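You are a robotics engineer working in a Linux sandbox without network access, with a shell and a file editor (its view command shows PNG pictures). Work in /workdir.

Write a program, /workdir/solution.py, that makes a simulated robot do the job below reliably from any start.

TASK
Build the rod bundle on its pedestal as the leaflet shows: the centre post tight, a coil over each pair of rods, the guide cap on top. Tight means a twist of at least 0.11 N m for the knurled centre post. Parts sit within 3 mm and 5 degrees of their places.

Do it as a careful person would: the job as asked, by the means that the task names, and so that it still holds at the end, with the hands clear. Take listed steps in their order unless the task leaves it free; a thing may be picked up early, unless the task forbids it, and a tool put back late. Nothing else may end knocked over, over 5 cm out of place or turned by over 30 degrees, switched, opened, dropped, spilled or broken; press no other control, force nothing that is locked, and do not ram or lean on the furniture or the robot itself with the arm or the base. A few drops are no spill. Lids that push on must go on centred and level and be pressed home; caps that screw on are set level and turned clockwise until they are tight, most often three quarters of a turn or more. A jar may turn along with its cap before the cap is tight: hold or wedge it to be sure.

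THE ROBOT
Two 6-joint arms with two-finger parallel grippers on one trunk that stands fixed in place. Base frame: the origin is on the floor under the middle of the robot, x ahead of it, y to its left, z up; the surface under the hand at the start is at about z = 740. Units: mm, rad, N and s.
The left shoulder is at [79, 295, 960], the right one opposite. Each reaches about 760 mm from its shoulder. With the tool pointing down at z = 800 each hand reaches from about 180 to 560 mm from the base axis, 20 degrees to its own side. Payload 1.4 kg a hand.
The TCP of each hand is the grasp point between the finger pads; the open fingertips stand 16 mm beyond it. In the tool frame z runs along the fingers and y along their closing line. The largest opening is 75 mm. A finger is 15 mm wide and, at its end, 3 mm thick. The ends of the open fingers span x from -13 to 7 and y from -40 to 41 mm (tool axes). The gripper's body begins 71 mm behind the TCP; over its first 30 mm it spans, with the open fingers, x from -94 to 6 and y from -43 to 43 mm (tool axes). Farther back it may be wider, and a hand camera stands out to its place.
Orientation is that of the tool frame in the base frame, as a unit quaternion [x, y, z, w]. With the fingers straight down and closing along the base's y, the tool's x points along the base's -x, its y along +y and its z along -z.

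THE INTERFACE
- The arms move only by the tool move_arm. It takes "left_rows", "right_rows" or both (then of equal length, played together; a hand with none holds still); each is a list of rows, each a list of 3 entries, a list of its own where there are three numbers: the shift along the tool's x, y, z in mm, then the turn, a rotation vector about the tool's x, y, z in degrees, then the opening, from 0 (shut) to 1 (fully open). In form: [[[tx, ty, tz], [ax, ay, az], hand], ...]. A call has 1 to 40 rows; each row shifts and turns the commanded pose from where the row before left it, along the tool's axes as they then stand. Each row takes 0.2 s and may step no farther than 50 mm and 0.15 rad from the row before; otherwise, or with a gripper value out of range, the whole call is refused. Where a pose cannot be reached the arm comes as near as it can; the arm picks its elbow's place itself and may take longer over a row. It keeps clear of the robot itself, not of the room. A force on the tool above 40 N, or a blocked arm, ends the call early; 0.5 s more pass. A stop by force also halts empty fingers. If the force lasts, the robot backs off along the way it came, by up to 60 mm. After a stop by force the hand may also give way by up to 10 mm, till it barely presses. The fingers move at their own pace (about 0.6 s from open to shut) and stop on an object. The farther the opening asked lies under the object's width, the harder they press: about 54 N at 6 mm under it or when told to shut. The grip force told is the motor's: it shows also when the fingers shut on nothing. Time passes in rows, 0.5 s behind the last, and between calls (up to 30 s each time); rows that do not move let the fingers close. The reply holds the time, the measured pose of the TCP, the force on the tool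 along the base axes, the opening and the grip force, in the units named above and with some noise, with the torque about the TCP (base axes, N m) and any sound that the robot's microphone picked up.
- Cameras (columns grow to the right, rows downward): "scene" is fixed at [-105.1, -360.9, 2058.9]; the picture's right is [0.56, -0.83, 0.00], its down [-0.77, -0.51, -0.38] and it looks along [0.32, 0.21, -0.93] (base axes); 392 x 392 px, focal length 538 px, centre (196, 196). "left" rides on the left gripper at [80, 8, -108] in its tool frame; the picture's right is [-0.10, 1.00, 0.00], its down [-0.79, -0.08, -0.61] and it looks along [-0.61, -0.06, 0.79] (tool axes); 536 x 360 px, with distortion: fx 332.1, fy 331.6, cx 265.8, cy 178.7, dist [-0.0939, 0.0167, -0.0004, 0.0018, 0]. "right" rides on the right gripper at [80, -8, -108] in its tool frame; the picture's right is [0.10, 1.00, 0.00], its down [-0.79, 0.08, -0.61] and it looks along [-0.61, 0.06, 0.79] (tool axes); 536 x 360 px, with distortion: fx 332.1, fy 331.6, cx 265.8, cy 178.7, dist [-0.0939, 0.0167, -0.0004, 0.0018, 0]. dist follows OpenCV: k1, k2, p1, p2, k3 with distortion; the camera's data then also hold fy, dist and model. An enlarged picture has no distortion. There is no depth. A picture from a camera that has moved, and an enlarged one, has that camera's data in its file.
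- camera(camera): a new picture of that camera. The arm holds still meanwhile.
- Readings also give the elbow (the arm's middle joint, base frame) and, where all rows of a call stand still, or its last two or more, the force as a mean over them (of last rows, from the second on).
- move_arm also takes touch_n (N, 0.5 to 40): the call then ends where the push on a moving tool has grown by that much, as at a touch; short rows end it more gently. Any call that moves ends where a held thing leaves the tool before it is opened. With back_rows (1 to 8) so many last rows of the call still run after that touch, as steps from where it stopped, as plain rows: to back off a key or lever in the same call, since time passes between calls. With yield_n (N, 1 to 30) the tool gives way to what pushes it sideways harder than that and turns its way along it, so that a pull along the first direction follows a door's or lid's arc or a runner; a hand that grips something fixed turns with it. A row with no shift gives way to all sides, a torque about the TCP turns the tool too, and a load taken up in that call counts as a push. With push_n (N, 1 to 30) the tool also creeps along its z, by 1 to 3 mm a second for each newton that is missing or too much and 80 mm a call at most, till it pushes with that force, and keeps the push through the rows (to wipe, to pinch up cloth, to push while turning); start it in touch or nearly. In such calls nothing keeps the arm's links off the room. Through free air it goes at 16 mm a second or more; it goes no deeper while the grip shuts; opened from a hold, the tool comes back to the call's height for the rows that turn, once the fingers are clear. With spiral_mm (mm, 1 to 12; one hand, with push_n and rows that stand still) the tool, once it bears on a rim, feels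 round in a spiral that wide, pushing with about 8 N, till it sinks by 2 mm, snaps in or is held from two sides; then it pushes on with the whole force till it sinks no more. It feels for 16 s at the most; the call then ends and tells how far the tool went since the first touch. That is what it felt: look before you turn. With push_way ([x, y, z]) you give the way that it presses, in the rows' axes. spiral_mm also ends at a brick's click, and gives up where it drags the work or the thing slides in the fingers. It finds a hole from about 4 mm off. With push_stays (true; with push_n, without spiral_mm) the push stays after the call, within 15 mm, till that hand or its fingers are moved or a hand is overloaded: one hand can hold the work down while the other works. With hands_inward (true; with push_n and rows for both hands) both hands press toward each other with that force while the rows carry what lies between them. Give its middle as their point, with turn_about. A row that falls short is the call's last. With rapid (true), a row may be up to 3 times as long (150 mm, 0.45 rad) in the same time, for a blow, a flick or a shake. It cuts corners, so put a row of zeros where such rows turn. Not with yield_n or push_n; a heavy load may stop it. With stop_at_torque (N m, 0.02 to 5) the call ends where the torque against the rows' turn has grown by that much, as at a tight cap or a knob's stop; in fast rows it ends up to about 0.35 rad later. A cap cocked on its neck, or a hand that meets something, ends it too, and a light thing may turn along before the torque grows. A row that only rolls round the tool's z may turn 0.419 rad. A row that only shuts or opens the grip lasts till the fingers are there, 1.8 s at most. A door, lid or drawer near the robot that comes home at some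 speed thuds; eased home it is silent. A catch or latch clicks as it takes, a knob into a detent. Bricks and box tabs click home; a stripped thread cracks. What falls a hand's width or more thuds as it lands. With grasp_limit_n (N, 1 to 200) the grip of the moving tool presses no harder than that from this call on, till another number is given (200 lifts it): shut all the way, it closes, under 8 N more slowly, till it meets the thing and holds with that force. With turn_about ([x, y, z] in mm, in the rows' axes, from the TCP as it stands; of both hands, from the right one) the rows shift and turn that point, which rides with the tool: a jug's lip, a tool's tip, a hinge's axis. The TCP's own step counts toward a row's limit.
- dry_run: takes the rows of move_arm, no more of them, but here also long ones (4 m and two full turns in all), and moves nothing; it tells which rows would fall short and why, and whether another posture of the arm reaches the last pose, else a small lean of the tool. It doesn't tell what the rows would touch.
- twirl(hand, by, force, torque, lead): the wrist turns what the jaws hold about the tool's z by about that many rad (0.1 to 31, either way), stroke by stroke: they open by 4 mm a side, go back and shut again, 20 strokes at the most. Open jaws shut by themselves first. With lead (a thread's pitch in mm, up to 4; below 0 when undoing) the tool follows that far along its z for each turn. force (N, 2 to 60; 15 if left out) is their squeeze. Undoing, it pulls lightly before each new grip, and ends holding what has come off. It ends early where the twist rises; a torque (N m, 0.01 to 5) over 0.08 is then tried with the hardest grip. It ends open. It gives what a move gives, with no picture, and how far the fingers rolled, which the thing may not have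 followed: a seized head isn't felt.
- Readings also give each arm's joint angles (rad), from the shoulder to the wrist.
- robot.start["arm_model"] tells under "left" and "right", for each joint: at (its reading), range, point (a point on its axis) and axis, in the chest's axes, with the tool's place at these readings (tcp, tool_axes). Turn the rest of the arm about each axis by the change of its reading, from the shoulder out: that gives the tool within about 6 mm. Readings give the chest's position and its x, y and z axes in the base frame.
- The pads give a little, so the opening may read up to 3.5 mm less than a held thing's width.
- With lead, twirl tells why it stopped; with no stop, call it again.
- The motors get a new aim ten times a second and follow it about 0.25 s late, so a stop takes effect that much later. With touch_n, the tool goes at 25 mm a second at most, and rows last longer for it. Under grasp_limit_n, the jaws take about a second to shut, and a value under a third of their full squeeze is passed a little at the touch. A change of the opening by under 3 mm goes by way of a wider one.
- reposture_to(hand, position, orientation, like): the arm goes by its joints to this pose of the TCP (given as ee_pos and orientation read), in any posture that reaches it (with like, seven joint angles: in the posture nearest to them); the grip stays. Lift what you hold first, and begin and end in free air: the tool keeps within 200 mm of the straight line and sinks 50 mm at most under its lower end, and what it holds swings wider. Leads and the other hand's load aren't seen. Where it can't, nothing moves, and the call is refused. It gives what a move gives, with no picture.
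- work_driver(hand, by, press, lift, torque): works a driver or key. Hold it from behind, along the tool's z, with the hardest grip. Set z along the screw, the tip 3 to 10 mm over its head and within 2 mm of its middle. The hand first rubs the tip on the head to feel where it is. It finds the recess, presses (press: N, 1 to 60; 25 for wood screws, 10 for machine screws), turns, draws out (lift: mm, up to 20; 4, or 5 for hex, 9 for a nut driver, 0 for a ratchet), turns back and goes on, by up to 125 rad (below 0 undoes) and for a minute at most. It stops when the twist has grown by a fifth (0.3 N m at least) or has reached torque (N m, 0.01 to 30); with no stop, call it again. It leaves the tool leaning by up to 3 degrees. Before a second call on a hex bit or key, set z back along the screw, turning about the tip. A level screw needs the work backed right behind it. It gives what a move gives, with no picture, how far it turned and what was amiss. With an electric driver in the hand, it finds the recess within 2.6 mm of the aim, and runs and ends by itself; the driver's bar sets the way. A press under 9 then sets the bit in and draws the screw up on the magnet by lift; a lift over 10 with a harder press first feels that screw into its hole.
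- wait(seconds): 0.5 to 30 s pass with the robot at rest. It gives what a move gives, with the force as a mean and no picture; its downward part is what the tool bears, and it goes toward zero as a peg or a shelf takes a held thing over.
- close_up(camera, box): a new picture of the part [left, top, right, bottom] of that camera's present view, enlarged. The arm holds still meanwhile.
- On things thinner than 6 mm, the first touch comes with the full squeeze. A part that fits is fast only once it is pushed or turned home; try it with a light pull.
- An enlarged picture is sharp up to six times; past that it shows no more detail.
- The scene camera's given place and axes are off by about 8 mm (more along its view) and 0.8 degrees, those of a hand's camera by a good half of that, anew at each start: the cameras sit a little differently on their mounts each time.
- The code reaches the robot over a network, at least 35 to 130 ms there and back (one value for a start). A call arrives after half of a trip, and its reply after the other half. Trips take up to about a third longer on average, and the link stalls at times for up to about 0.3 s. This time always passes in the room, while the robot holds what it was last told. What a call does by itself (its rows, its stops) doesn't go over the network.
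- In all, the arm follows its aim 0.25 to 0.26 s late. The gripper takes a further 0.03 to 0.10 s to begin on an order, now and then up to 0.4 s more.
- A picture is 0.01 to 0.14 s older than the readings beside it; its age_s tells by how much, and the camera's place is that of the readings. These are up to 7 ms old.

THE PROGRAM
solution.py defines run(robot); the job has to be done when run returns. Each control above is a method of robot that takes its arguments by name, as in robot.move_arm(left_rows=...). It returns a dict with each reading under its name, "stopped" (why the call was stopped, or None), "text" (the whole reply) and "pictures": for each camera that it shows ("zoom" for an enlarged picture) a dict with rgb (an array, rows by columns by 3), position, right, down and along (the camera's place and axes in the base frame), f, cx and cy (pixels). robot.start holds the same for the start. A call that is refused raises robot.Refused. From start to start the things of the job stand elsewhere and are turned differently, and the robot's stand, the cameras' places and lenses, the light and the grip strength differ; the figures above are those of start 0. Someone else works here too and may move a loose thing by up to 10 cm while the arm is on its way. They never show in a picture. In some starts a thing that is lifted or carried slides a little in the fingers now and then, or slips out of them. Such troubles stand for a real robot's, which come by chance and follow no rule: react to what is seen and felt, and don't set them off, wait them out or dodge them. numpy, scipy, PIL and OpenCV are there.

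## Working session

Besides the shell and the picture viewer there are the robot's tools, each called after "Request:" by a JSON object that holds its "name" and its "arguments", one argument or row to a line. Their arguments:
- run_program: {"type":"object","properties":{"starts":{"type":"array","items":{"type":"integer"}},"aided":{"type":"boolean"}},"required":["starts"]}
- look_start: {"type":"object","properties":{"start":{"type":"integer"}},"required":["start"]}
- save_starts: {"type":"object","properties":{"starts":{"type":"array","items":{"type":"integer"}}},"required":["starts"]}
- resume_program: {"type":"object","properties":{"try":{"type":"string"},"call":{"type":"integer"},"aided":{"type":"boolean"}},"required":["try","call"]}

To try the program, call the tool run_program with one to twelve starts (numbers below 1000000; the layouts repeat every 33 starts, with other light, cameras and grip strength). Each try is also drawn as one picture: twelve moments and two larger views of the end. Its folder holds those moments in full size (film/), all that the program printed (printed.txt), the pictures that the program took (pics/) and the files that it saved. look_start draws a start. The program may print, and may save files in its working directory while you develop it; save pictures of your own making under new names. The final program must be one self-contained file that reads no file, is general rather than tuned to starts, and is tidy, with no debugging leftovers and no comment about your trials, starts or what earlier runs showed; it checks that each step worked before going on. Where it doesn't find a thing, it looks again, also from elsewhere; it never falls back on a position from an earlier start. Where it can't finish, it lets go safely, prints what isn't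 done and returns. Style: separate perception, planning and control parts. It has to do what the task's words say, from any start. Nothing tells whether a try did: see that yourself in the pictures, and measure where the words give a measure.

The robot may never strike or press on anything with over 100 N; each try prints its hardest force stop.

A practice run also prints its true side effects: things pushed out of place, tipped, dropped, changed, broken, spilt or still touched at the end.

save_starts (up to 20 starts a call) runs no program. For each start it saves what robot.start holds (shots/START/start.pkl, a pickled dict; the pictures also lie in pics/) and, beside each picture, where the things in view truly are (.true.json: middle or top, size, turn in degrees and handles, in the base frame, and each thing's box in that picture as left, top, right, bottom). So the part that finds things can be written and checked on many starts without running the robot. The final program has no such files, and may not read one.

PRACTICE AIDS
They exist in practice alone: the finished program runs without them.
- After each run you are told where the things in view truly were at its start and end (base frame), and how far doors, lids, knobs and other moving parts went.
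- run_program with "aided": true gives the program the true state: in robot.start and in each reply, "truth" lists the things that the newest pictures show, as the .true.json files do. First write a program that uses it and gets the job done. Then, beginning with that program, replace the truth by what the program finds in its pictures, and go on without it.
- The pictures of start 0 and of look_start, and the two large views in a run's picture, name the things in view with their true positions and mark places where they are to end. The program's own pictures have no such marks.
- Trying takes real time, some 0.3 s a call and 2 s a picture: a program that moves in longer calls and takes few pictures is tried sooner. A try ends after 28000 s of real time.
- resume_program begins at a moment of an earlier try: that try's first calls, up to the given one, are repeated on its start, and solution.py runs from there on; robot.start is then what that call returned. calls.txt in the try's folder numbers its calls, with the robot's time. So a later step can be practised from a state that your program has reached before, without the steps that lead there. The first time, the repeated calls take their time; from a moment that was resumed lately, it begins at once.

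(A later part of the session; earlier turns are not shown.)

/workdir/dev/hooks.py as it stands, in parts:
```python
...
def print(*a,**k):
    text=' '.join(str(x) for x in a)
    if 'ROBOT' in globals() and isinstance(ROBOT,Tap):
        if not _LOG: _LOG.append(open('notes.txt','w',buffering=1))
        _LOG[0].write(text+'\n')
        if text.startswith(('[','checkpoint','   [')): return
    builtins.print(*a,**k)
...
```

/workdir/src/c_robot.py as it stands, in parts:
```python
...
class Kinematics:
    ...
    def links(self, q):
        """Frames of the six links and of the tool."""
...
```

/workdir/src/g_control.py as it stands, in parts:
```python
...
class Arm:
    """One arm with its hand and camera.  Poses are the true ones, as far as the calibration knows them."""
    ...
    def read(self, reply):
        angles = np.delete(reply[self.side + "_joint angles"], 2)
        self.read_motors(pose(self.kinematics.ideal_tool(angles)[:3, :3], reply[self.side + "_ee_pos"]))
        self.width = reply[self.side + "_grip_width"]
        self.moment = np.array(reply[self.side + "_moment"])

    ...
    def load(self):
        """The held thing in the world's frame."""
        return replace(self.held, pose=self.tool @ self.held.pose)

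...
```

```bash
cd /workdir && sed -n 1,360p src/h_job.py
```

```text
# =====================================================================================
# The job
# =====================================================================================
class Unfinished(Exception):
    """A step failed for good."""


class Job:
    TIGHT = 0.25  # N m; well over the twist asked, as the reading includes the wrist's friction
    PECKS = 9
    PARK = {"left": -0.25, "right": -0.5}  # swing of each arm at rest
    TRIES = 9
    # Swing, yaw and pitch in degrees, radius and height of the poses from which a hand surveys its side.
    SURVEY = ((0, 50, 10, 300, 290), (30, 25, 20, 340, 260), (30, -75, 10, 260, 260), (0, -100, 0, 340, 260),
              (0, -50, 10, 260, 260))

    def __init__(self, robot):
        self.arms = [Arm(robot, "left"), Arm(robot, "right")]
        self.scene = Scene()
        self.pedestal = None
        self.seats = {}  # the seats of each kind of part
        self.ways = []  # the ways of looking that were tried for the present step
        self.sweeps = {arm: 0 for arm in self.arms}

    def park(self, arm):
        goal = arm.raised(self.PARK[arm.side])
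        if abs(arm.joints - goal).max() > 0.1:
            arm.travel(self.scene, goal)

    def nearest(self, point):
        """The arms, the nearest to a point first."""
        return sorted(self.arms, key=lambda arm: distance(arm.kinematics.base, point))

    def take_over(self, arm):
        """Clears the way for one arm."""
        for other in self.arms:
            if other is not arm:
                self.park(other)

    # ---- getting to know the table
    def survey_poses(self, arm):
        """Joint angles high over one side of the table, a little different each time."""
        aside = (0, 14, -14, 28)[self.sweeps[arm] % 4]
        self.sweeps[arm] += 1
        q = np.array([arm.raised((swing + aside) * DEG, yaw * DEG, pitch * DEG, radius, height)
                      for swing, yaw, pitch, radius, height in self.SURVEY])
        return q[hand_clearance(self.scene, arm, q, Gripper.FULL) > 15]

    def sweep(self, arm):
        """Wide pictures from high up, each with its joint angles."""
        self.take_over(arm)
        shots = []
        for joints in self.survey_poses(arm):
            arm.travel(self.scene, joints, Gripper.FULL)
            shots.append((arm.look(), arm.joints))
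        return shots

    def find_fingers(self, arm, shots):
        """Corrects the place of the camera on the hand by where it sees the fingers."""
        steady = copy(shots[0][0])
        steady.image = np.mean([view.image for view, _ in shots], axis=0)
        steady.camera, steady.hidden = arm.mount, 0 * steady.hidden
        fingers = find_fingertips(steady, arm.width)
        note("fingers", fingers.score, fingers.pose[:3, 3])
        if fingers.score < 0.5:
            raise Setback(f"the {arm.side} camera doesn't show its fingers")
        arm.mount = inverse(fingers.pose) @ arm.mount

    def sight_pedestal(self, arm, view, joints, place, floors):
        seen = recognise(view, arm.palette.masks(view)["cream"], PEDESTAL, place, PEDESTAL.postures, floors, 2)
        if seen is None or seen.score < 0.7 or len(visible_edges(view, PEDESTAL, seen.pose)) < 110:
            return []
        return [Sighting(arm.kinematics, joints, replace(seen, pose=arm.mount @ inverse(view.camera) @ seen.pose))]

    def wide_views(self, shots):
        views = [(arm, arm.reseat(view, joints)) for arm in shots for view, joints in shots[arm]]
        return [(view, arm.palette.masks(view)) for arm, view in views]

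    def take_stock(self, shots):
        """Lists the things that the wide pictures of both arms show."""
        views = self.wide_views(shots)
        self.scene.bounds, self.scene.spots = table_bounds(views), bare_spots(views)
        self.scene.things = [self.pedestal, find_leaflet(views)]
        for shape in (COLLAR, POST, CAP, COIL):
            update_stock(self.scene, views, shape)
        rack = spot_rack(self.scene, views)
        if merit(rack) < 15:
            raise Setback("the rack isn't seen")
        self.scene.things += [rack, *racked_rods(rack)]

    def prepare(self):
        shots, sightings = {}, []
        for arm in self.arms:
            arm.set_opening(Gripper.FULL)
            shots[arm] = self.sweep(arm)
            arm.palette = Palette([view for view, _ in shots[arm]])
            self.find_fingers(arm, shots[arm])
            for view, joints in shots[arm]:
                view = arm.reseat(view, joints)
                for place in blob_places(view, arm.palette.masks(view)["cream"], PEDESTAL):
                    sightings += self.sight_pedestal(arm, view, joints, place, TABLE_Z + np.arange(-45, 46, 15))
        if not sightings:
            raise Setback("the pedestal isn't seen")
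        sightings = agreeing(sightings)
        self.pedestal = calibrate(sightings)
        self.take_stock(shots)
        for arm in self.arms[::-1]:
            self.take_over(arm)
            centre = self.pedestal.pose[:3, 3]
            options, _ = viewpoints(self.scene, arm, centre, (230, 280, 330), gap=38)
            for q in spread_out(options, 7):
                arm.travel(self.scene, q)
                view = arm.look(centre, 230)
                sightings += self.sight_pedestal(arm, view, arm.joints, centre, TABLE_Z + np.arange(-15, 16, 15))
            self.pedestal = calibrate(sightings)
            note("calibrated", arm.side, len(sightings), self.pedestal)
            if sum(sighting.kinematics is arm.kinematics for sighting in sightings) < 4 or self.pedestal.score < 0.4:
                raise Setback(f"the {arm.side} camera's views of the pedestal don't agree")
        self.take_stock(shots)

    def search(self, shape):
        """Looks over the table, the likeliest places first, until all parts of a kind are known."""
        for _ in range(3 if self.scene.loose(shape) else 9):
            arm, joints, clear = plan_search(self.scene, self.arms)
            self.take_over(arm)
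            arm.travel(self.scene, joints, Gripper.FULL)
            view = arm.look()
            note("search", view)
            self.scene.chances *= 1 - 0.7 * clear
            if shape is ROD:
                update_rods(self.scene, view, arm.palette.masks(view))
            else:
                update_stock(self.scene, [(view, arm.palette.masks(view))], shape, upset=True)
            if self.scene.missing(shape) <= 0:
                return

    # ---- close looks
    def among(self, view, target=None):
        """A view with all that may hide a thing in it."""
        loads = [arm.load for arm in self.arms if arm.held is not None and arm.held is not target]
        return view.among([thing for thing in self.scene.things + loads if thing is not target])

    def see(self, view, thing, mm=1.5, degrees=1.0):
        """A known thing as a view shows it."""
        seen = refit(self.among(view, thing), thing, mm, degrees)
        note("see", self.among(view, thing), seen, (replace(thing),), untwist(inverse(thing.pose) @ seen.pose))
        return seen

    def aligned(self, view, *others):
        """A view with its camera put right by the pedestal, the collar and others, as far as it shows them."""
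        view = copy(view)
        for base in [*self.scene.bases, *others]:
            seen = self.see(view, base, 1.5, 0.4)
            if seen.score > 0.6 and seen.found > 35:
                view.camera, view.exact = base.pose @ inverse(seen.pose) @ view.camera, True
        return view

    def look_aside(self, arm, thing, point, unlike, mm, *view_options):
        """A picture of a point of a thing, from a side that is new for this step."""
        self.take_over(arm)
        joints = side_view(self.scene, arm, thing, point, [*unlike, *self.ways], *view_options)
        arm.travel(self.scene, joints, Gripper.FULL)
        view = arm.look(point, mm)
        self.ways.append(point - view.eye)
        return view

    def close_look(self, arm, part, unlike=()):
        """A view of a part, with what stands in front of it hidden, and its masks."""
        view = self.scene.unhidden(self.look_aside(arm, part, part.middle, unlike, 60 + 1.3 * part.shape.size), part)
        return view, arm.palette.masks(view)

    def inspect_rack(self, arm, rack, unlike):
        view = self.look_aside(arm, rack, rack.middle + 45 * UP, unlike, 350, 0.5, (230, 280))
        masks = arm.palette.masks(view)
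        seen = find_rack(self.scene, view, masks, rack.middle, self.scene.places_taken(rack))
        note("rack", view, seen, (replace(rack),))
        if seen.score < 0.72 or seen.found < 40:
            raise Setback("the rack isn't seen clearly")
        self.scene.move_rack(rack, seen)
        for rod in self.scene.rods_in(rack):
            if nose_absent(view, masks, rod):
                self.scene.forget(rod)

    def inspect_stray(self, arm, rod, unlike):
        """How a rod lies that isn't in the rack, from two sides."""
        views = [self.close_look(arm, rod, unlike) for _ in range(2)]
        known = [other for other in self.scene.things if other.shape is ROD and other is not rod]
        fits = [trace_rod(self.scene, pair, pixel) for pair in (views, views[::-1])
                for pixel in stray_noses(self.scene, *pair[0], known)[:2]]
        seen = max(fits or [Thing(ROD, rod.pose)], key=lambda fit: merit(fit) - distance(fit.middle, rod.middle) / 5)
        note("stray1", views[0][0], seen, (views, replace(rod)))
        note("stray2", views[1][0], seen)
        return seen

    def inspect_part(self, arm, part, unlike):
        """How a part lies; if one look leaves that open, from two sides."""
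        shape = part.shape
        view, masks = first = self.close_look(arm, part, unlike)
        seen = refit_nearby(view, part, 1.5, 1.5)
        note("inspect", view, seen, (replace(part),))
        for postures in (shape.postures, shape.upsets):
            if seen.score < 0.88 and len(postures):
                floors = self.scene.floors(shape, part.middle)
                other = recognise(view, masks[shape.colour], shape, part.middle, postures, floors)
                seen = max(seen, other or seen, key=merit)
                note("inspect", view, seen)
        if seen.score < 0.85 and masks[shape.colour].any():
            part.pose = seen.pose if seen.score > 0.5 else part.pose
            views = [first, self.close_look(arm, part)]
            fits = [fit_in_all([view for view, _ in views], seen)]
            if fits[0].score < 0.85:
                fits.append(recognise_anyhow(views, shape, seen.middle) or fits[0])
            seen = max(fits, key=merit)
            note("inspect1", views[0][0], seen)
            note("inspect2", views[1][0], seen)
        return seen

    def inspect(self, arm, part, unlike):
        """Finds out from close by how a part lies.  For a rod in the rack, the rack tells that."""
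        holder = self.scene.holder(part)
        if holder is not part:
            return self.inspect_rack(arm, holder, unlike)
        seen = (self.inspect_stray if part.shape is ROD else self.inspect_part)(arm, part, unlike)
        if seen.score < 0.5:
            self.scene.forget(part)
            raise Setback(f"the {part.shape.name} isn't where it was")
        part.pose, part.cov, part.score, part.inspected = seen.pose, seen.cov, seen.score, True

    def check_hold(self, arm, view):
        """Measures how the part sits in the hand."""
        if not arm.holds:
            raise Setback(f"the {arm.held.shape.name} slipped out of the fingers")
        note("before", remember(arm.held))
        arm.held = fit_held(self.among(view, arm.held), arm.palette.masks(view), arm.tool, arm.held)
        note("held", self.among(view, arm.held), arm.load, (arm.tool, remember()), untwist(shift(-PAD) @ arm.held.pose @ inverse(remember().pose) @ shift(PAD)))

    def confirm(self, arm, view, seat):
        """Brings the pose of a part up to date, if a hand's view shows it in its seat."""
        part, view = seat.part, self.among(view, seat.part)
        seen = refit(self.scene.singled_out(view, part), part, 0.2, 0.2)
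        note("confirm", view, seen, untwist(inverse(seat.pose) @ seen.pose), float(np.sqrt(seen.cov[5, 5]) / DEG), view.exact, float(colour_share(view, arm.palette.masks(view), seen)))
        in_place = (seen.tilt < 4 * DEG and abs(seat.height(seen)) < 2.5
                    and distance(seen.pose[:3, 3], seat.pose[:3, 3]) < 5)
        plain = seen.score > 0.7 and seen.found > 15 and colour_share(view, arm.palette.masks(view), seen) > 0.22
        if in_place and plain and (view.exact or not part.shape.limits):
            part.pose, part.cov, part.score = seen.pose, seen.cov, seen.score

    def review(self, seats, arm=None):
        """Looks from several sides until it is known how each part sits; gives the seats where none is seen."""
        ways = []
        while len(ways) < 4 + len(seats) and not all(seat.measured for seat in seats):
            parts = [seat.part for seat in seats if not seat.measured]
            point = (np.mean([part.middle for part in parts], axis=0) + seats[0].base.middle) / 2
            arms = sorted(self.nearest(point), key=lambda other: other is not arm)
            arm, joints = plan_look(self.scene, arms, parts, point, ways)
            self.take_over(arm)
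            arm.travel(self.scene, joints)
            view = self.aligned(arm.look(point, 190))
            ways.append(point - view.eye)
            for seat in seats:
                self.confirm(arm, view, seat)
        return [seat for seat in seats if not seat.part.score]

    # ---- taking a part
    def choose(self, seat):
        """The loose part that is best taken for a seat, seen from close by, and the way to take it."""
        shape, scene = seat.shape, self.scene
        if scene.missing(shape) > 0:
            self.search(shape)
        while True:
            if not scene.loose(shape):
                raise Setback(f"no {shape.name} is to be seen")
            parts = sorted(scene.loose(shape), key=lambda part: scene.holder(part) is not part)
            grasp, part = plan_fetch(scene, self.arms, parts, seat)
            if part.inspected:
                break
            eyes = [(rise(LIFT) @ part.pose @ grasp.frame @ grasp.arm.mount)[:3, 3]] if grasp.arm else []
            self.inspect(grasp.arm or self.nearest(part.middle)[0], part, [part.middle - eye for eye in eyes])
        if grasp.arm:
            return grasp, part
        push = plan_freeing(scene, self.arms, part) if scene.holder(part) is part else Push()
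        if push.arm is None:
            scene.distrust(part)
            raise Setback(f"the {shape.name} is out of the fingers' reach")
        self.push(push, part)
        scene.lose(part)
        raise Setback(f"the {shape.name} had to be pushed clear")

    def push(self, push, part):
        """Pushes or pulls a part, aiming by a look from just above."""
        arm = push.arm
        self.take_over(arm)
        note("push", arm.side, push.cost, push.way, push.length, push.touch[:3, 2], push.touch[:3, 0])
        arm.travel(self.scene, arm.kinematics.joints(rise(LIFT) @ push.pose(-RUN_UP)), push.opening)
        arm.anchor()
        arm.straight(rise(20.0) @ push.pose(-RUN_UP), rest=2)
        view = arm.look(part.middle, 150)
        drift = view.camera @ inverse(self.aligned(view, part).camera)
        push = replace(push, touch=shift(apply(drift, part.middle) - part.middle) @ push.touch)
        arm.straight(push.pose(-RUN_UP), 6.0)
        arm.settle(push.pose(-RUN_UP), 1.0, TIP, 2)
        arm.straight(push.pose(push.length), max(2.0, push.length / 8))
        arm.settle(push.pose(push.length), 1.2, TIP, 1)
        note("pushed", apply(arm.tool, TIP) - apply(push.pose(push.length), TIP), arm.force)
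        if push.opening:
            arm.straight(rise(-4.0) @ arm.kinematics.tool(arm.wanted))
            arm.set_opening(0, grasp_limit_n=200)
            note("pull", arm.width)
            arm.relax()
            arm.straight(rise(1.5) @ push.pose(push.length - DRAW), 6.0)
            arm.set_opening(push.opening)
        else:
            arm.anchor()
            arm.straight(push.pose(push.length - RUN_UP - 2), 4.0)
        arm.straight(rise(LIFT) @ arm.tool)

    def take(self, grasp, part):
        arm, shape = grasp.arm, part.shape
        self.take_over(arm)
        note("grasp", grasp, part)
        arm.travel(self.scene, plan_hover(grasp, part), grasp.opening)
        view = self.among(arm.look(part.middle, 30 + shape.size), part)
        seen = refit_nearby(view, part, 1.5, 1.0)
        note("above", view, seen, (replace(part),), untwist(inverse(part.pose) @ seen.pose))
        if seen.score < (0.5 if self.scene.letdowns(part) else 0.72):
            self.scene.distrust(part)
            raise Setback(f"the {shape.name} isn't seen where it was")
        part.pose, part.cov, part.inspected = seen.pose, seen.cov, False
        goal = part.pose @ grasp.frame
        arm.anchor()
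        arm.straight(rise(arm.tool[2, 3] - goal[2, 3] - 5) @ goal)
        arm.straight(rise(20.0) @ goal)
        arm.straight(goal, 6.0)
        arm.settle(goal, 2.0, PAD)
        if shape is ROD and part.tilt > 80 * DEG:
            arm.straight(rise(-5.0) @ arm.kinematics.tool(arm.wanted))
        arm.set_opening(0, grasp_limit_n=200)
        note("closed", arm.width, untwist(inverse(goal) @ arm.tool))
        if abs(arm.width + 1 - grasp.width) > 3:
            arm.set_opening(grasp.opening)
            raise Setback(f"the fingers missed the {shape.name}")
        self.scene.things.remove(part)
        arm.held, arm.gripped = pinched(shape, inverse(arm.tool) @ part.pose, grasp.frame), arm.width
        arm.relax()
        arm.bearing = shape.weight
        arm.straight(rise(LIFT) @ arm.tool)

    # ---- fitting a part
    def line_up(self, arm, seat):
        """Looks at the held part and its seat.  Gives the view, the seat as seen, and how far its mouth lies aside."""
        points = np.vstack([*arm.load.pieces(), circle(40, seat.mouth, 12), circle(40, seat.mouth - 30 * UP, 12)])
        view = arm.look((points.min(0) + points.max(0)) / 2, 0.75 * distance(points.min(0), points.max(0)))
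        self.check_hold(arm, view)
        base = seat.base and self.see(view, seat.base, 1.5, 0.5)
        if base and base.score < 0.7:
            base = max(base, self.see(view, seat.base, 3.0, 0.5), key=merit)
        if base and base.score < 0.4 and len(visible_edges(self.among(view, seat.base), base.shape, base.pose)) > 60:
            raise Setback(f"the {base.shape.name} isn't seen where it was")
```

```bash
cd /workdir && sed -n 360,673p src/h_job.py
```

```text
            raise Setback(f"the {base.shape.name} isn't seen where it was")
        seen = replace(seat, base=base) if base and base.score > 0.5 and base.found > 25 else seat
        leans = []
        for rod in seat.rods:
            upright = seen.pose @ inverse(seat.pose) @ shift(rod.pose[:3, 3])
            fit = fit_edges(self.among(view, rod), Thing(ROD, upright, spread(upright, 0.7, (1.5, 1.5, 0.1))))
            note("tip", self.among(view, rod), fit, fit.top - apply(upright, UP * ROD.LENGTH))
            if fit.score > 0.5 and fit.found > 12:
                leans.append(fit.top - apply(upright, UP * ROD.LENGTH))
        return view, seen, np.mean(leans or [np.zeros(3)], axis=0) * (1, 1, 0)

    def rod_foot(self, arm, view, mouth):
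        """Where a rod that was pressed down stands, and whether that is plainly beside the hole."""
        foot, end = arm.load.pose[:3, 3], foot_on(view, arm.load.pose, mouth[2])
        note("foot", None if end is None else end - mouth, foot - mouth)
        if end is None:
            return None, False
        beside = distance(end, mouth) > (4.5 if foot[2] < mouth[2] - 7 else 2.3)
        if beside and 10 < distance(end, foot) < 30:
            swung = apply(inverse(arm.tool), end + 4 * unit(foot - end))
            arm.held = replace(arm.held, pose=with_foot_at(arm.held.pose, swung))
            note("grounded", view, arm.load, end - foot)
        away = unit((mouth - view.eye) * (1, 1, 0))
        if distance(end, mouth) < 4.5 and -2.3 < (end - mouth) @ away < 0.5:
            # A rod just beyond the hole can't be told from the hole, and seems to end at its near rim.
            end = end + (3 - (end - mouth) @ away) * away
        return end, beside

    def enter(self, arm, seat):
        """Pecks with the held part until it sinks into its seat; a look at each miss corrects the aim.

        Gives the seat as it was last seen and the pose of the tool for it, or nothing."""
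        planned, is_rod, is_post = arm.held, seat.shape is ROD, seat.shape is POST
        view, seen, aside = self.line_up(arm, seat)
        aim = shift(aside) @ rise(seat.entry) @ seen.pose @ inverse(arm.held.pose)
        lowest = aim[2, 3] - 10
        arm.anchor()
        for peck in range(self.PECKS):
            swung = angle_between(arm.held.pose[:3, 2], planned.pose[:3, 2])
            if distance(arm.held.middle, planned.middle) > 5 or swung > 5 * DEG:
                break
            arm.peck(aim)
            note("peck", arm.load.pose[:3, 3] - (rise(seat.entry) @ seen.pose)[:3, 3], arm.force)
            if is_rod or is_post or seen.depth(arm.load) < 2.5:
                view, seen, aside = self.line_up(arm, seat)
            in_air = seen.depth(arm.load) < -2.5 and arm.tool[2, 3] < aim[2, 3] - 3
            end, beside = self.rod_foot(arm, view, seen.mouth) if is_rod and not in_air else (None, False)
            if not beside and (-2 if is_rod else 2.5) < seen.depth(arm.load) < seat.inside:
                arm.straight(rise(-10.0) @ aim)
                note("more", arm.load.pose[:3, 3] - (rise(seat.entry) @ seen.pose)[:3, 3], arm.force)
                if is_rod or is_post or seen.depth(arm.load) < seat.inside:
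                    view, seen, aside = self.line_up(arm, seat)
            foot = apply(arm.load.pose, seat.shape.foot)
            miss = ((foot if end is None else end) - seen.mouth - aside) * (1, 1, 0)
            centred, blind = is_post and np.linalg.norm(miss) < 1.3, is_post and seat.base and seen is seat
            doubtful = beside or blind or np.linalg.norm(miss) > 7 or distance(arm.held.middle, planned.middle) > 9
            if not doubtful and seen.depth(arm.load) > seat.inside - 1.5 * centred:
                return seen, shift(-aside / 2) @ rise(-seat.entry) @ aim
            if in_air:
                aim = rise(max(-4.0, lowest - aim[2, 3])) @ aim
            stray = 0.7 * np.sqrt(max(peck - 1, 0)) * turn("z", 2.4 * peck)[:3, 0]
            yaw = untwist(inverse(arm.load.pose) @ seen.pose)[5]
            note("miss", miss, yaw / DEG, beside, in_air)
            aim = shift(stray - miss) @ turned_about(aim, turn("z", yaw), foot)
        return None, None

    def sink(self, arm, seat, goal, drop):
        """Lowers a part that has entered its seat; tells whether it got so deep that it may be let go."""
        arm.bearing = seat.shape.weight if drop else arm.bearing
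        start = max(seat.entry - 8, drop)
        for level in np.linspace(start, drop, int(np.ceil((start - drop) / 35)) + 1)[1:]:
            arm.straight(rise(level) @ goal, 7.0)
            note("sink", arm.load.pose[:3, 3] - seat.pose[:3, 3], level, arm.force)
            if seat.stops(arm.load, level):
                return not seat.stops(arm.load, max(seat.drops))
        if seat.shape is CAP:
            arm.bearing = CAP.weight
            arm.settle(rise(2.0) @ goal, 0.9, PAD, 3)
            arm.straight(rise(-2.5) @ arm.kinematics.tool(arm.wanted))
            note("centred", arm.load.pose[:3, 3] - seat.pose[:3, 3], arm.force)
        return True

    def place(self, arm, seat):
        """Puts the held part into a seat and lets it go."""
        for _ in range(4):
            held, drop, cost = plan_seating(self.scene, arm, seat)
            if not np.isfinite(cost):
                raise Setback(f"the {seat.shape.name} can't be fitted as it is held")
            arm.held = held
            note("place", seat.shape.name, seat.pose[:3, 3], drop, cost)
            arm.travel(self.scene, arm.kinematics.joints(rise(seat.entry + HOVER) @ seat.pose @ inverse(held.pose)))
            seen, goal = self.enter(arm, seat)
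            if seen and self.sink(arm, seen, goal, drop):
                break
            arm.bearing = seat.shape.weight
            arm.straight(rise(max(seat.entry + HOVER - seat.height(arm.load), 0.0)) @ arm.kinematics.tool(arm.wanted))
        else:
            raise Setback(f"the {seat.shape.name} doesn't go in")
        arm.relax()
        arm.held = None
        arm.set_opening(arm.width + 1 + RELEASE)
        arm.anchor()
        self.presume(seat)
        arm.straight(rise(seat.clear_height(drop) - drop) @ arm.tool)

    def presume(self, seat):
        """Counts a part as being in a seat."""
        seat.part = Thing(seat.shape, seat.pose, spread(seat.pose, 1.0, 1.0), inspected=True,
                          fitted=seat in self.seats[seat.shape])
        self.scene.things.append(seat.part)

    def lay_down(self, arm, onward=()):
        """Puts the held part on the table in whatever way it sits in the fingers."""
        goal = plan_laying_down(self.scene, arm, onward)
        arm.travel(self.scene, arm.kinematics.joints(rise(LIFT) @ goal))
        arm.anchor()
        arm.straight(goal, 6.0)
        self.scene.things.append(Thing(arm.held.shape, arm.load.pose, spread(arm.load.pose, 3, 3)))
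        arm.held, arm.bearing = None, 0.0
        arm.set_opening(arm.width + 1 + RELEASE)
        arm.straight(rise(LIFT) @ goal)

    def deliver(self, seat):
        """Brings a part to a seat, if need be by way of a resting place; gives the arm that put it there."""
        for _ in range(4):
            if not any(arm.held for arm in self.arms):
                self.take(*self.choose(seat))
            arm = next(arm for arm in self.arms if arm.held)
            hold = [Grasp(0.0, arm, inverse(arm.held.pose), arm.width, arm.width)]
            onward = that_seat(self.scene, all_grasps(self.arms, seat.shape), seat)
            way, goal = plan_delivery(self.scene, hold, onward, seat)
            if way.arm is None:
                self.lay_down(arm, onward)
                continue
            self.place(arm, goal)
            if goal is seat:
                return arm
        raise Setback(f"the {seat.shape.name} can't be brought to its place")

    def verify(self, seat, arm=None):
        """Makes sure that a part sits in its seat, first from where the arm that has worked on it stands."""
        seat.doubt()
        if arm and not seat.shape.limits:
            self.confirm(arm, self.aligned(arm.look(seat.part.middle, 190)), seat)
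        if self.review([seat], arm):
            self.scene.lose(seat.part)
            seat.part = None
            raise Setback(f"the {seat.shape.name} isn't in its place")

    def correct(self, seat):
        """Pushes a part that has come to rest askew or off the middle, until it sits well."""
        extra = 0.0
        for _ in range(4 if seat.shape.limits else 0):
            push, before = plan_correction(self.scene, self.arms, seat, extra), seat.part.pieces()[0]
            if push is None or push.arm is None:
                return
            self.push(push, seat.part)
            self.verify(seat, push.arm)
            extra = extra + 1.2 if distance(seat.part.pieces()[0], before).max() < 1 else 0.0

    def fit(self, seat):
        self.verify(seat, None if seat.part else self.deliver(seat))
        self.correct(seat)

    # ---- tightening the post
    def tighten(self, arm, post):
        """Turns the post by small steps with the hardest grip; tells whether the twist rose to TIGHT."""
        arm.set_opening(0, grasp_limit_n=200)
        arm.relax()
        twists = [0.0]
        while len(twists) < 14 and np.mean(twists[-2:]) < self.TIGHT:
            turned = turned_about(arm.kinematics.tool(arm.wanted), turn("z", -3 * DEG), post.middle)
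            arm.follow([arm.kinematics.joints(turned)], rest=2, may_stop=True)
            twists.append(arm.moment[2])
        note("tighten", np.array(twists) * 100)
        arm.relax()
        arm.set_opening(POST.LOOSE)
        return np.mean(twists[-2:]) >= self.TIGHT

    def screw_down(self, seat):
        """Turns the post, stroke by stroke, until it is tight; gives the arm that did it."""
        post = seat.part
        arm, tools = plan_stroke(self.scene, self.arms, post)
        note("stroke", arm.side, len(tools))
        self.take_over(arm)
        arm.travel(self.scene, arm.kinematics.joints(rise(LIFT) @ tools[0]), POST.LOOSE)
        arm.anchor()
        arm.straight(tools[0])
        start, turns, tight, stroke = seat.place[2, 3], 0.0, False, tools
        while turns < 7 and not tight:
            arm.settle(stroke[0], 2.0, PAD, 2)
            arm.set_opening(0, grasp_limit_n=20)
            if abs(arm.width + 1 - POST.grips[0].width) > 3:
                arm.set_opening(POST.LOOSE)
                raise Setback("the fingers missed the post")
            reply = arm.follow(arm.kinematics.joints(rise(-3.0) @ stroke[2::2]), rest=2, rapid=True,
                               stop_at_torque=0.08, may_stop=True)
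            reached = int(np.argmin(angle_between(tools[:, :3, 1], arm.tool[:3, 1])))
            turns += max(reached, 10) * STROKE_STEP / 360
            note("turn", turns, reply["stopped"] is not None, arm.width, arm.moment * 100)
            seat.place = rise(max(start - turns * POST.LEAD, COLLAR.HUB))
            post.pose, stroke = seat.pose, rise(seat.place[2, 3] - start) @ tools
            arm.relax()
            arm.set_opening(POST.LOOSE)
            arm.anchor()
            arm.follow(arm.kinematics.joints(stroke[:reached + 1:2][::-1]), rapid=True)
            if reply["stopped"] or start - turns * POST.LEAD < COLLAR.HUB - 0.4:
                arm.settle(stroke[0], 1.5, PAD, 2)
                tight = self.tighten(arm, post)
        arm.anchor()
        arm.straight(rise(LIFT) @ arm.tool)
        if not tight:
            raise Setback("the post doesn't get tight")
        seat.place = rise(COLLAR.HUB)
        post.pose = seat.pose
        return arm

    def screw_on(self, seat):
        if seat.part is None:
            seat.place = rise(COLLAR.HUB + POST.THREAD)
        self.fit(seat)
        arm = self.screw_down(seat)
        self.verify(seat, arm)
        self.seats[COLLAR][0].doubt()
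        self.review(self.seats[COLLAR], arm)

    # ---- setbacks
    def recover(self, seat):
        """Finds out whether the hands still hold what they took.  What slipped over its seat may be in it."""
        for arm in self.arms:
            arm.anchor()
            if arm.held is not None:
                arm.follow([], rest=2)
                if not arm.holds:
                    self.scene.lose(arm.load)
                    if seat and distance(arm.load.middle[:2], seat.pose[:2, 3]) < 20:
                        self.presume(seat)
                    arm.held, arm.bearing = None, 0.0

    def persist(self, step, *seats):
        """Does a step, for a seat if one is given, and tries it anew after a setback."""
        self.ways, self.scene.berth, reason = [], 0.0, None
        for arm in self.arms:
            arm.shunned = []
        for _ in range(self.TRIES):
            try:
                if reason:
                    self.recover(*seats or [None])
                return step(*seats)
            except (Setback, np.linalg.LinAlgError) as setback:
                reason = str(setback)
                print(f"Setback: {reason}")
                self.scene.berth += 5 * isinstance(setback, Cramped)
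                for arm in self.arms:
                    arm.shunned.append(arm.goal)
        raise Unfinished(reason)

    def leave(self):
        """Sets down what a hand still holds, and takes both hands away."""
        for arm in self.arms:
            if arm.holds:
                self.lay_down(arm)
        for arm in sorted(self.arms, key=lambda arm: abs(arm.tool[1, 3])):
            self.park(arm)

    # ---- the leaflet's steps
    def roll_call(self):
        """The seats of those rods whose noses a look from above doesn't show."""
        collar = self.seats[COLLAR][0].part
        point = apply(collar.pose, UP * (ROD.BLUE - COLLAR.DEPTH))
        arm = self.nearest(point)[0]
        view = self.aligned(self.look_aside(arm, collar, point, (), 220, 0.4))
        note("roll", view, collar)
        return [seat for seat in self.seats[ROD] if nose_absent(view, arm.palette.masks(view), seat.part)]

    def mount(self, shape):
        self.seats[shape] = plan_seats(self.scene, self.arms, shape)
        for seat in self.seats[shape]:
            self.persist(self.screw_on if shape is POST else self.fit, seat)
        for seat in self.persist(self.roll_call) if shape is ROD else ():
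            self.persist(self.fit, seat)

    def look_over(self):
        """Checks that the parts with a loose fit still sit well, now that all are on."""
        seats = self.seats[COIL] + self.seats[CAP]
        for seat in seats:
            seat.doubt()
        if self.review(seats):
            raise Unfinished("a part isn't seen in its place")
        for seat in seats:
            self.correct(seat)
            note("final", seat.shape.name, seat.offset, seat.skew / DEG)
        if any(np.linalg.norm(seat.offset) > 3 or abs(seat.skew) > 5 * DEG for seat in seats):
            raise Unfinished("a part doesn't sit well")


def run(robot):
    job = Job(robot)
    steps = [("finding the parts", job.persist, job.prepare)]
    steps += [(f"fitting the {shape.name}" + "s" * (shape.count > 1), job.mount, shape)
              for shape in (COLLAR, POST, ROD, COIL, CAP)]
    steps += [("the last check", job.persist, job.look_over)]
    try:
        while steps:
            _, step, argument = steps[0]
            step(argument)
            steps.pop(0)
        print("The rod bundle is built.")
    except Exception as failure:
        print(f"Stopped: {failure}.  Not done: {', '.join(name for name, *_ in steps)}.")
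    try:
        job.persist(job.leave)
    except Unfinished as failure:
        print(f"The hands could not be taken away: {failure}.")
```

```bash
cd /workdir && cat dev/q51.py; cat dev/q49.py; cat dev/lib.py; cat dev/sub.py; cat build.sh final.sh
```

```text
exec(open('/workdir/dev/lib.py').read())
import re
st=pickle.load(open('shots/0/start.pkl','rb'))
class F: start=st
A={s:Arm(F,s) for s in('left','right')}; sc=Scene(); ok=[]; leans=[]; nruns=0
for f in sorted(glob.glob('runs/0[34]*/log.pkl')):
    try: start,log=pickle.load(open(f,'rb'))
    except Exception: continue
    nruns+=1
    for i,(n,k,r) in enumerate(log):
        if n!='move_arm': continue
        s='left' if 'left_rows' in k else 'right'; a=A[s]; t=r['text']
        q=np.delete(r[s+'_joint angles'],2); T=a.kinematics.ideal_tool(q)
        if T[0,3]<340 and T[2,3]<1000 or 'body' in t:
            G=carried(T,a.gripper.spheres(r[s+'_grip_width'])); d=sc.body_distance(G[:,:3])-G[:,3]; j=np.argmin(d)
            if 'body' in t: print('BODY',f,i+1,d[j].round(1),G[j].round(0),[l for l in t.split('\n') if 'body' in l][0][:200])
            else: ok.append((d[j],f,i+1,G[j].round(0)))
        for l in t.split('\n'):
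            if 'leant' in l: print('LEANT',f,i+1,l)
print(nruns)
for o in sorted(ok,key=lambda o:o[0])[:14]: print(round(o[0],1),*o[1:])
exec(open('/workdir/dev/lib.py').read())
R=sys.argv[1]; lo,hi=map(int,sys.argv[2].split('-'))
calls=[l.split() for l in open(R+'/calls.txt')]
cl=[c for c in calls if c[3]=='close_up']
P=sorted(glob.glob(R+'/pics/*_zoom.json'),key=lambda f:int(os.path.basename(f).split('_')[0]))
print(len(cl),len(P))
st=pickle.load(open('shots/0/start.pkl','rb'))
class F: start=st
arms=[Arm(F,s) for s in('left','right')]
ims=[]
for c,f in zip(cl,P):
    if lo<=int(c[0])<=hi:
        d=json.load(open(f)); C=camera_pose(d); out=[]
        for a in arms:
            T=C@inverse(a.given_mount); q=a.kinematics.ideal_joints(T)
            if a.kinematics.margin(q)>-0.05: out.append(f'{a.side} tcp {T[:3,3].round(0)} z {T[:3,2]} elbow {a.kinematics.links(q)[2][:3,3].round(0)} q {q}')
        print(c[0],c[1],os.path.basename(f),*out,sep=' | ')
        ims.append(label(cv2.resize(cv2.imread(f[:-4]+'png')[:,:,::-1],(400,267)),f'{c[0]} {c[1]}s'))
sheet(ims[:16],4)
import glob,pickle,sys,time,os,json
for _f in sorted(glob.glob('/workdir/src/*.py')): exec(compile(open(_f).read(),_f,'exec'))
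np.set_printoptions(precision=2,suppress=True,linewidth=220)
def draw(v,th,sc=1.5,gam=.7,im=None):
    if im is None:
        im=cv2.resize((255*(np.clip(v.image,0,255)/255.)**gam).astype('uint8'),None,fx=sc,fy=sc,interpolation=cv2.INTER_CUBIC)
        cs,_=cv2.findContours(cv2.resize(v.hidden,None,fx=sc,fy=sc,interpolation=cv2.INTER_NEAREST),cv2.RETR_LIST,cv2.CHAIN_APPROX_NONE); cv2.drawContours(im,cs,-1,(90,90,255),1)
    if th is None: return im
    E=visible_edges(v,th.shape,th.pose)
    if len(E)==0: return im
    q,n,w=match_edges(v,th.pose,E,3); p=v.project(apply(th.pose,E[:,:3])); e=((q-p)*n).sum(1)
    for p,e,w in zip(p,e,w): cv2.circle(im,tuple(int(x) for x in (p+.5)*sc),1,(0,255,0) if abs(e)<1.2 and w>.3 else (255,0,0),-1)
    return im
def label(im,t,at=(4,14)): cv2.putText(im,t,at,cv2.FONT_HERSHEY_SIMPLEX,.45,(255,255,0),1); return im
def sheet(ims,cols,out='v/a.png'):
    h=max(i.shape[0] for i in ims);w=max(i.shape[1] for i in ims); W=np.zeros((h*((len(ims)+cols-1)//cols),w*cols,3),'uint8')
    for j,i in enumerate(ims): W[j//cols*h:j//cols*h+i.shape[0],j%cols*w:j%cols*w+i.shape[1]]=i
    cv2.imwrite(out,W[:,:,::-1])
def learn(make,p,data,rounds=4,fixed=(),sig=1.):
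    """make(p,D)->shape; data: dicts v,th(prior). shared dimensions"""
    names=list(p)
    for rnd in range(rounds):
        H=np.diag([1e9 if n in fixed else sig**-2 for n in names]);b=np.zeros(len(p))
        for D in data:
            v=D['v']; M=make(p,D); th=fit_edges(v,Thing(M,D['th'].pose,D['cov'])); D['th']=th; T=th.pose; c=apply(inverse(T),v.eye)
            E0=M.edges(c); Ev=visible_edges(v,M,T)
            if len(Ev)<12: continue
            vis=(abs(E0[:,None,:3]-Ev[None,:,:3]).sum(2)<1e-9).any(1)
            q,n,w=match_edges(v,T,E0[vis],5 if rnd<rounds-2 else 3)
            res=lambda T,E:((q-v.project(apply(T,E[vis][:,:3])))*n).sum(1)
            e=res(T,E0); Es=[make({**p,k:p[k]+1e-4},D).edges(c) for k in names]
            if any(len(E)!=len(E0) for E in Es): continue
            Jp=np.array([(res(T,E)-e)/1e-4 for E in Es]).T; Jt=np.array([(res(T@twist(1e-5*x),E0)-e)/1e-5 for x in np.eye(6)]).T
            W=np.sqrt(w/(1+(e/(3 if rnd<rounds-2 else 1.2))**2)**2); Jp*=W[:,None];Jt*=W[:,None];e=e*W
            K=np.linalg.solve(Jt.T@Jt+np.linalg.inv(D['cov']),Jt.T@Jp); H+=Jp.T@Jp-Jp.T@Jt@K; b-=Jp.T@e-K.T@(Jt.T@e)
        p={k:p[k]+x for k,x in zip(names,np.linalg.solve(H,b))}
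    print({k:round(float(x),2) for k,x in p.items()},'score',np.mean([D['th'].score for D in data]).round(3)); return p
def sub(cls):
    def make(p,D=None):
        s=cls.__new__(cls); s.__dict__.update(p); s.__init__(); return s
    return make
def reading_pose(r,side): return pose(Rotation.from_quat(r[side+'_orientation']).as_matrix(),r[side+'_ee_pos'])
exec(open('/workdir/dev/hooks.py').read())
def sub(p,*pairs):
    s=open(p).read()
    for a,b in pairs:
        assert s.count(a)==1,(p,a,s.count(a))
        s=s.replace(a,b)
    open(p,'w').write(s)
def between(p,a,b,new):
    s=open(p).read(); i=s.index(a); j=s.index(b,i) if b else len(s)
    open(p,'w').write(s[:i]+new+s[j:])
#!/bin/bash
# build.sh [dev main]
cd /workdir
if [ -z "$1" ]; then cat src/*.py > solution.py; else cat src/*.py dev/hooks.py "$@" > solution.py; fi
python -c "compile(open('solution.py').read(),'s','exec')"; wc -l solution.py
#!/bin/bash
cd /workdir
cat src/*.py | grep -v '^ *note(' > solution.py
python -c "compile(open('solution.py').read(),'s','exec')"; wc -l solution.py; grep -n "note\b\|remember" solution.py
```

```bash
cd /workdir && grep -l "leant" runs/*/*.txt | head -30; grep -c "" runs/047_start147/calls.txt; ls runs/047_start147; sed -n 1,5p runs/047_start147/calls.txt
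```

```text
runs/027_start51/printed.txt
runs/048_start147/printed.txt
572
calls.txt
film
film.png
pics
printed.txt
solution.py
1 0.8 s move_arm
2 3.9 s move_arm
3 6.1 s move_arm
4 6.1 s close_up
5 7.9 s move_arm
```

```bash
cd /workdir && python dev/q51.py 2>&1 | cut -c1-260; grep -n leant runs/027_start51/printed.txt runs/048_start147/printed.txt | cut -c1-400; cat runs/047_start147/printed.txt
```

```text
LEANT runs/041_start103/log.pkl 416 the right forearm leant on something, up to 7 N
LEANT runs/041_start103/log.pkl 417 the right forearm leant on something, up to 14 N
LEANT runs/041_start103/log.pkl 418 the right forearm leant on something, up to 19 N
LEANT runs/041_start103/log.pkl 419 the right forearm leant on something, up to 23 N
LEANT runs/041_start103/log.pkl 420 the right forearm leant on something, up to 24 N
LEANT runs/041_start103/log.pkl 421 the right forearm leant on something, up to 24 N
LEANT runs/041_start103/log.pkl 422 the right forearm leant on something, up to 24 N
LEANT runs/041_start103/log.pkl 423 the right forearm leant on something, up to 24 N
BODY runs/042_start127/log.pkl 355 -4.8 [173. 176. 866.   6.] right hand out of reach, approached as far as the arm can: row 1 (row 1: the arm would meet the robot's body; short by 9.0 mm and 0.0 rad)
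BODY runs/042_start127/log.pkl 361 -2.6 [176. 172. 864.   6.] right hand out of reach, approached as far as the arm can: row 1 (row 1: the arm would meet the robot's body; short by 6.0 mm and 0.0 rad)
41
-9.3 runs/043_start99/log.pkl 130 [178. 109. 820.  14.]
-8.6 runs/043_start99/log.pkl 131 [178. 110. 821.  14.]
-8.0 runs/043_start99/log.pkl 132 [179. 109. 821.  14.]
-7.8 runs/043_start99/log.pkl 128 [179. 108. 841.  14.]
-4.6 runs/042_start127/log.pkl 354 [173. 175. 867.   6.]
-4.6 runs/043_start99/log.pkl 127 [181. 110. 868.  14.]
-3.8 runs/042_start127/log.pkl 395 [182. 162. 868.  14.]
-3.4 runs/043_start114/log.pkl 391 [184.  53. 862.  14.]
-3.2 runs/043_start114/log.pkl 390 [184.  53. 863.  14.]
-3.2 runs/042_start127/log.pkl 396 [184. 157. 862.  14.]
-3.2 runs/040_start102/log.pkl 392 [175. -80. 854.   6.]
-2.9 runs/043_start114/log.pkl 392 [184.  54. 863.  14.]
-2.9 runs/042_start127/log.pkl 398 [184. 157. 862.  14.]
-2.8 runs/042_start127/log.pkl 394 [176. 168. 860.   6.]
runs/027_start51/printed.txt:16:   [55] move_arm {} STOP: stopped in row 10 (right hand): the arm was blocked; the commanded pose is now the measured one | right joints allow a turn about the tool's z of: [0.524, -1.222] / the right forearm leant on something, up to 26 N / head pan, tilt: [0.154, 1.115] / stops so far: 1 / stopped in row 10 (right hand): the arm was blocked; the commanded pose is 
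runs/027_start51/printed.txt:25:   [62] move_arm {} STOP: stopped in row 19 (right hand): the arm was blocked (forearm on something outside); the commanded pose is now the measured one | right joints allow a turn about the tool's z of: [2.967, -1.222] / the right forearm leant on something, up to 30 N / head pan, tilt: [0.154, 1.115] / stops so far: 2 / stopped in row 19 (right hand): the arm was 
runs/027_start51/printed.txt:27:   [63] move_arm {} STOP: stopped in row 4 (right hand): the arm was blocked (forearm on something outside); the commanded pose is now the measured one | right joints allow a turn about the tool's z of: [2.793, -1.396] / the right forearm leant on something, up to 26 N / head pan, tilt: [0.154, 1.115] / stops so far: 3 / stopped in row 4 (right hand): the arm was bl
runs/027_start51/printed.txt:29:   [64] move_arm {} STOP: stopped in row 2 (right hand): the arm was blocked; the commanded pose is now the measured one | right joints allow a turn about the tool's z of: [2.793, -1.222] / the right forearm leant on something, up to 11 N / head pan, tilt: [0.154, 1.115] / stops so far: 4 / stopped in row 2 (right hand): the arm was blocked; the commanded pose is no
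runs/027_start51/printed.txt:31:   [65] move_arm {} STOP: stopped in row 3 (right hand): the arm was blocked (forearm on something outside); the commanded pose is now the measured one | right joints allow a turn about the tool's z of: [2.793, -1.222] / the right forearm leant on something, up to 34 N / head pan, tilt: [0.154, 1.115] / stops so far: 5 / stopped in row 3 (right hand): the arm was bl
runs/027_start51/printed.txt:33:   [66] move_arm {} STOP: stopped in row 5 (right hand): the arm was blocked; the commanded pose is now the measured one | right joints allow a turn about the tool's z of: [2.618, -1.571] / the right forearm leant on something, up to 10 N / head pan, tilt: [0.154, 1.115] / stops so far: 6 / stopped in row 5 (right hand): the arm was blocked; the commanded pose is no
runs/048_start147/printed.txt:19:the right forearm leant on something, up to 20 N
Setback: the coil isn't seen where it was
Setback: the coil isn't where it was
Setback: stopped in row 10 (right hand): the held thing left the tool; the commanded pose is now the measured one
Setback: the hand came too near the robot's body
Setback: stopped in row 3 (right hand): the arm was blocked (forearm on something outside); the commanded pose is now the measured one
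Setback: the coil had to be pushed clear
The rod bundle is built.
```

```bash
cd /workdir && cat > dev/q52.py <<'EOF'
exec(open('/workdir/dev/lib.py').read())
R=sys.argv[1]; lo,hi=map(int,sys.argv[2].split('-'))
start,log=pickle.load(open(R+'/log.pkl','rb'))
st=pickle.load(open('shots/0/start.pkl','rb'))
class F: start=st
A={s:Arm(F,s) for s in('left','right')}
for i,(n,k,r) in enumerate(log):
    if lo<=i+1<=hi and n=='move_arm':
        s='left' if 'left_rows' in k else 'right'; a=A[s]
        q=np.delete(r[s+'_joint angles'],2); fr=a.kinematics.links(q); T=fr[-1]
        print(i+1,s,len(k[s+'_rows']),'tcp',T[:3,3].round(0),'z',T[:3,2],'x',T[:3,0],'wrist',fr[3][:3,3].round(0),fr[4][:3,3].round(0),'q',q,'F',r[s+'_wrist_force'],[l for l in r['text'].split('\n') if 'leant' in l])
    elif lo<=i+1<=hi: print(i+1,n)
EOF
python dev/q52.py runs/041_start103 408-428 | cut -c1-330; ls runs/041_start103; grep -n "" runs/041_start103/notes.txt | grep -v " see: \| tip: \|arrived" | awk -F'[][]' '1' | grep -E "\b4(0[5-9]|1[0-9]|2[0-9])\b" | cut -c1-220 | head -40
```

```text
408 right 32 tcp [ 466. -117.  888.] z [-0.11  0.42 -0.9 ] x [ 0.31 -0.85 -0.43] wrist [ 468. -151. 1131.] [ 471. -150. 1057.] q [ 0.35  0.67  1.28  1.15  1.12 -1.56] F [2.8, -0.4, 1.2] []
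409 close_up
410 right 16 tcp [ 286. -122.  873.] z [-0.06  0.2  -0.98] x [ 0.5  -0.84 -0.2 ] wrist [ 270. -121. 1118.] [ 275. -117. 1044.] q [ 0.7   0.1   2.14  0.82  1.38 -1.39] F [0.2, -0.2, 1.5] []
411 close_up
412 right 30 tcp [ 219. -130.  815.] z [-0.13 -0.01 -0.99] x [-0.98 -0.14  0.13] wrist [ 290. -118. 1048.] [ 284. -123.  974.] q [0.67 0.31 2.2  0.73 1.49 0.53] F [-0.1, -1.2, 1.5] []
413 close_up
414 right 1 tcp [ 219. -129.  810.] z [-0.14 -0.   -0.99] x [-0.98 -0.13  0.14] wrist [ 292. -118. 1042.] [ 286. -123.  969.] q [0.67 0.33 2.2  0.72 1.49 0.53] F [-2.4, -2.0, 0.1] []
415 right 2 tcp [ 220. -128.  791.] z [-0.14  0.   -0.99] x [-0.98 -0.13  0.14] wrist [ 293. -117. 1024.] [ 286. -122.  950.] q [0.67 0.39 2.22 0.64 1.49 0.53] F [-1.3, -0.2, 2.4] []
416 right 4 tcp [ 231. -118.  779.] z [-0.09  0.04 -1.  ] x [-0.99 -0.14  0.08] wrist [ 292. -117. 1015.] [ 289. -118.  941.] q [0.67 0.41 2.23 0.54 1.49 0.53] F [-1.4, -0.7, 5.8] ['the right forearm leant on something, up to 7 N']
417 right 5 tcp [ 232. -116.  777.] z [-0.08  0.04 -1.  ] x [-0.99 -0.15  0.07] wrist [ 291. -115. 1013.] [ 289. -117.  939.] q [0.68 0.42 2.23 0.53 1.49 0.53] F [-1.9, -3.2, 9.1] ['the right forearm leant on something, up to 14 N']
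418 right 5 tcp [ 231. -116.  776.] z [-0.09  0.04 -1.  ] x [-0.99 -0.15  0.08] wrist [ 291. -115. 1012.] [ 289. -117.  938.] q [0.68 0.42 2.23 0.53 1.48 0.53] F [-2.4, -2.4, 12.2] ['the right forearm leant on something, up to 19 N']
419 right 5 tcp [ 229. -120.  773.] z [-0.1   0.03 -0.99] x [-0.98 -0.15  0.09] wrist [ 292. -115. 1008.] [ 289. -118.  934.] q [0.67 0.44 2.23 0.53 1.49 0.52] F [-3.4, -1.9, 14.4] ['the right forearm leant on something, up to 23 N']
420 right 4 tcp [ 228. -122.  773.] z [-0.1   0.02 -0.99] x [-0.98 -0.15  0.1 ] wrist [ 292. -116. 1008.] [ 288. -119.  934.] q [0.67 0.44 2.23 0.54 1.49 0.52] F [-2.8, -0.6, 15.2] ['the right forearm leant on something, up to 24 N']
421 right 1 tcp [ 227. -122.  773.] z [-0.1   0.02 -0.99] x [-0.98 -0.15  0.1 ] wrist [ 292. -115. 1008.] [ 288. -118.  934.] q [0.67 0.44 2.23 0.54 1.49 0.52] F [-2.1, -1.7, 15.0] ['the right forearm leant on something, up to 24 N']
422 right 1 tcp [ 228. -122.  773.] z [-0.1   0.02 -0.99] x [-0.98 -0.15  0.1 ] wrist [ 292. -116. 1008.] [ 288. -119.  934.] q [0.67 0.44 2.23 0.54 1.49 0.52] F [-3.2, -1.4, 15.1] ['the right forearm leant on something, up to 24 N']
423 right 21 tcp [ 292. -422. 1049.] z [ 0.   -0.31 -0.95] x [-0.89  0.43 -0.14] wrist [ 324. -388. 1287.] [ 331. -390. 1213.] q [-0.32  0.05  1.5   1.48  1.87  0.13] F [0.3, 0.2, -1.7] ['the right forearm leant on something, up to 24 N']
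424 left 23 tcp [265. -99. 876.] z [ 0.05 -0.24 -0.97] x [-0.31  0.92 -0.24] wrist [ 263.  -84. 1120.] [ 271.  -99. 1048.] q [ 1.08  0.68  1.31  0.92  1.5  -0.16] F [0.0, -0.1, 1.0] []
425 close_up
426 right 4 tcp [ 288. -425. 1033.] z [ 0.23 -0.13 -0.96] x [-0.85  0.46 -0.27] wrist [ 269. -414. 1276.] [ 287. -424. 1205.] q [-0.5  -0.11  1.7   1.28  1.57 -0.  ] F [2.8, -1.1, 2.9] []
427 left 23 tcp [ 220. -136.  824.] z [-0.18 -0.07 -0.98] x [-0.96 -0.19  0.19] wrist [ 293. -118. 1053.] [ 292. -116.  979.] q [1.06 0.95 1.11 1.11 1.38 1.26] F [-0.4, -0.2, 1.1] []
428 close_up
calls.txt
film
film.png
job_125.pkl
job_194.pkl
job_214.pkl
job_236.pkl
job_255.pkl
job_275.pkl
job_294.pkl
job_312.pkl
job_329.pkl
job_350.pkl
job_371.pkl
job_409.pkl
job_461.pkl
job_512.pkl
job_536.pkl
job_91.pkl
log.pkl
pics
printed.txt
solution.pygrep: runs/041_start103/notes.txt: No such file or directory
```

```bash
cd /workdir && ls runs/041_start103/film runs/048_start147 runs/048_start147/pics | head -60; cat runs/048_start147/solution.py | tail -40; cat runs/048_start147/printed.txt | cut -c1-200 | head -40
```

```text
runs/041_start103/film:
00_0s.png
01_34s.png
02_72s.png
03_122s.png
04_179s.png
05_251s.png
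06_353s.png
07_502s.png
08_668s.png
09_829s.png
10_986s.png
11_1140s.png

runs/048_start147:
calls.txt
film
film.png
pics
printed.txt
solution.py

runs/048_start147/pics:
525_scene.json
525_scene.png
526_right.json
526_right.png
527_left.json
527_left.png
def run(robot):
    print(robot.start["text"][:1500])
    print(robot.start["stopped"])
    robot.camera(camera="scene")
    robot.camera(camera="right")
    robot.camera(camera="left")
t: 896.6
left_ee_pos: [309.2, 367.7, 1026.6]
left_orientation: [-0.126, 0.984, 0.018, 0.126]
left_wrist_force: [-2.2, -0.9, -1.0]
left_moment: [-0.02, -0.05, -0.03]
left_grip_width: 75.2
left_grip_force: 0.1
left_joint angles: [-0.264, -0.103, 0.0, 1.724, 1.267, 1.573, -0.009]
left_elbow: [53.5, 301.4, 1225.9]
right_ee_pos: [262.4, -11.4, 783.4]
right_orientation: [0.885, -0.305, -0.292, -0.196]
right_wrist_force: [-4.9, -1.8, 10.3]
right_moment: [0.46, -0.43, -0.01]
right_grip_width: 48.5
right_grip_force: 0.0
right_joint angles: [0.742, 0.494, 0.0, 2.124, 0.443, 0.855, -1.705]
right_elbow: [166.4, -203.8, 1189.6]
right joints allow a turn about the tool's z of: [4.014, 0.0]
the right forearm leant on something, up to 20 N
chest position: [-0.3, 0.0, 960.0]
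chest axes: [[1.0, 0.0, 0.0004], [0.0, 1.0, 0.0001], [-0.0004, -0.0001, 1.0]]
head pan, tilt: [0.01, 1.124]
None
```

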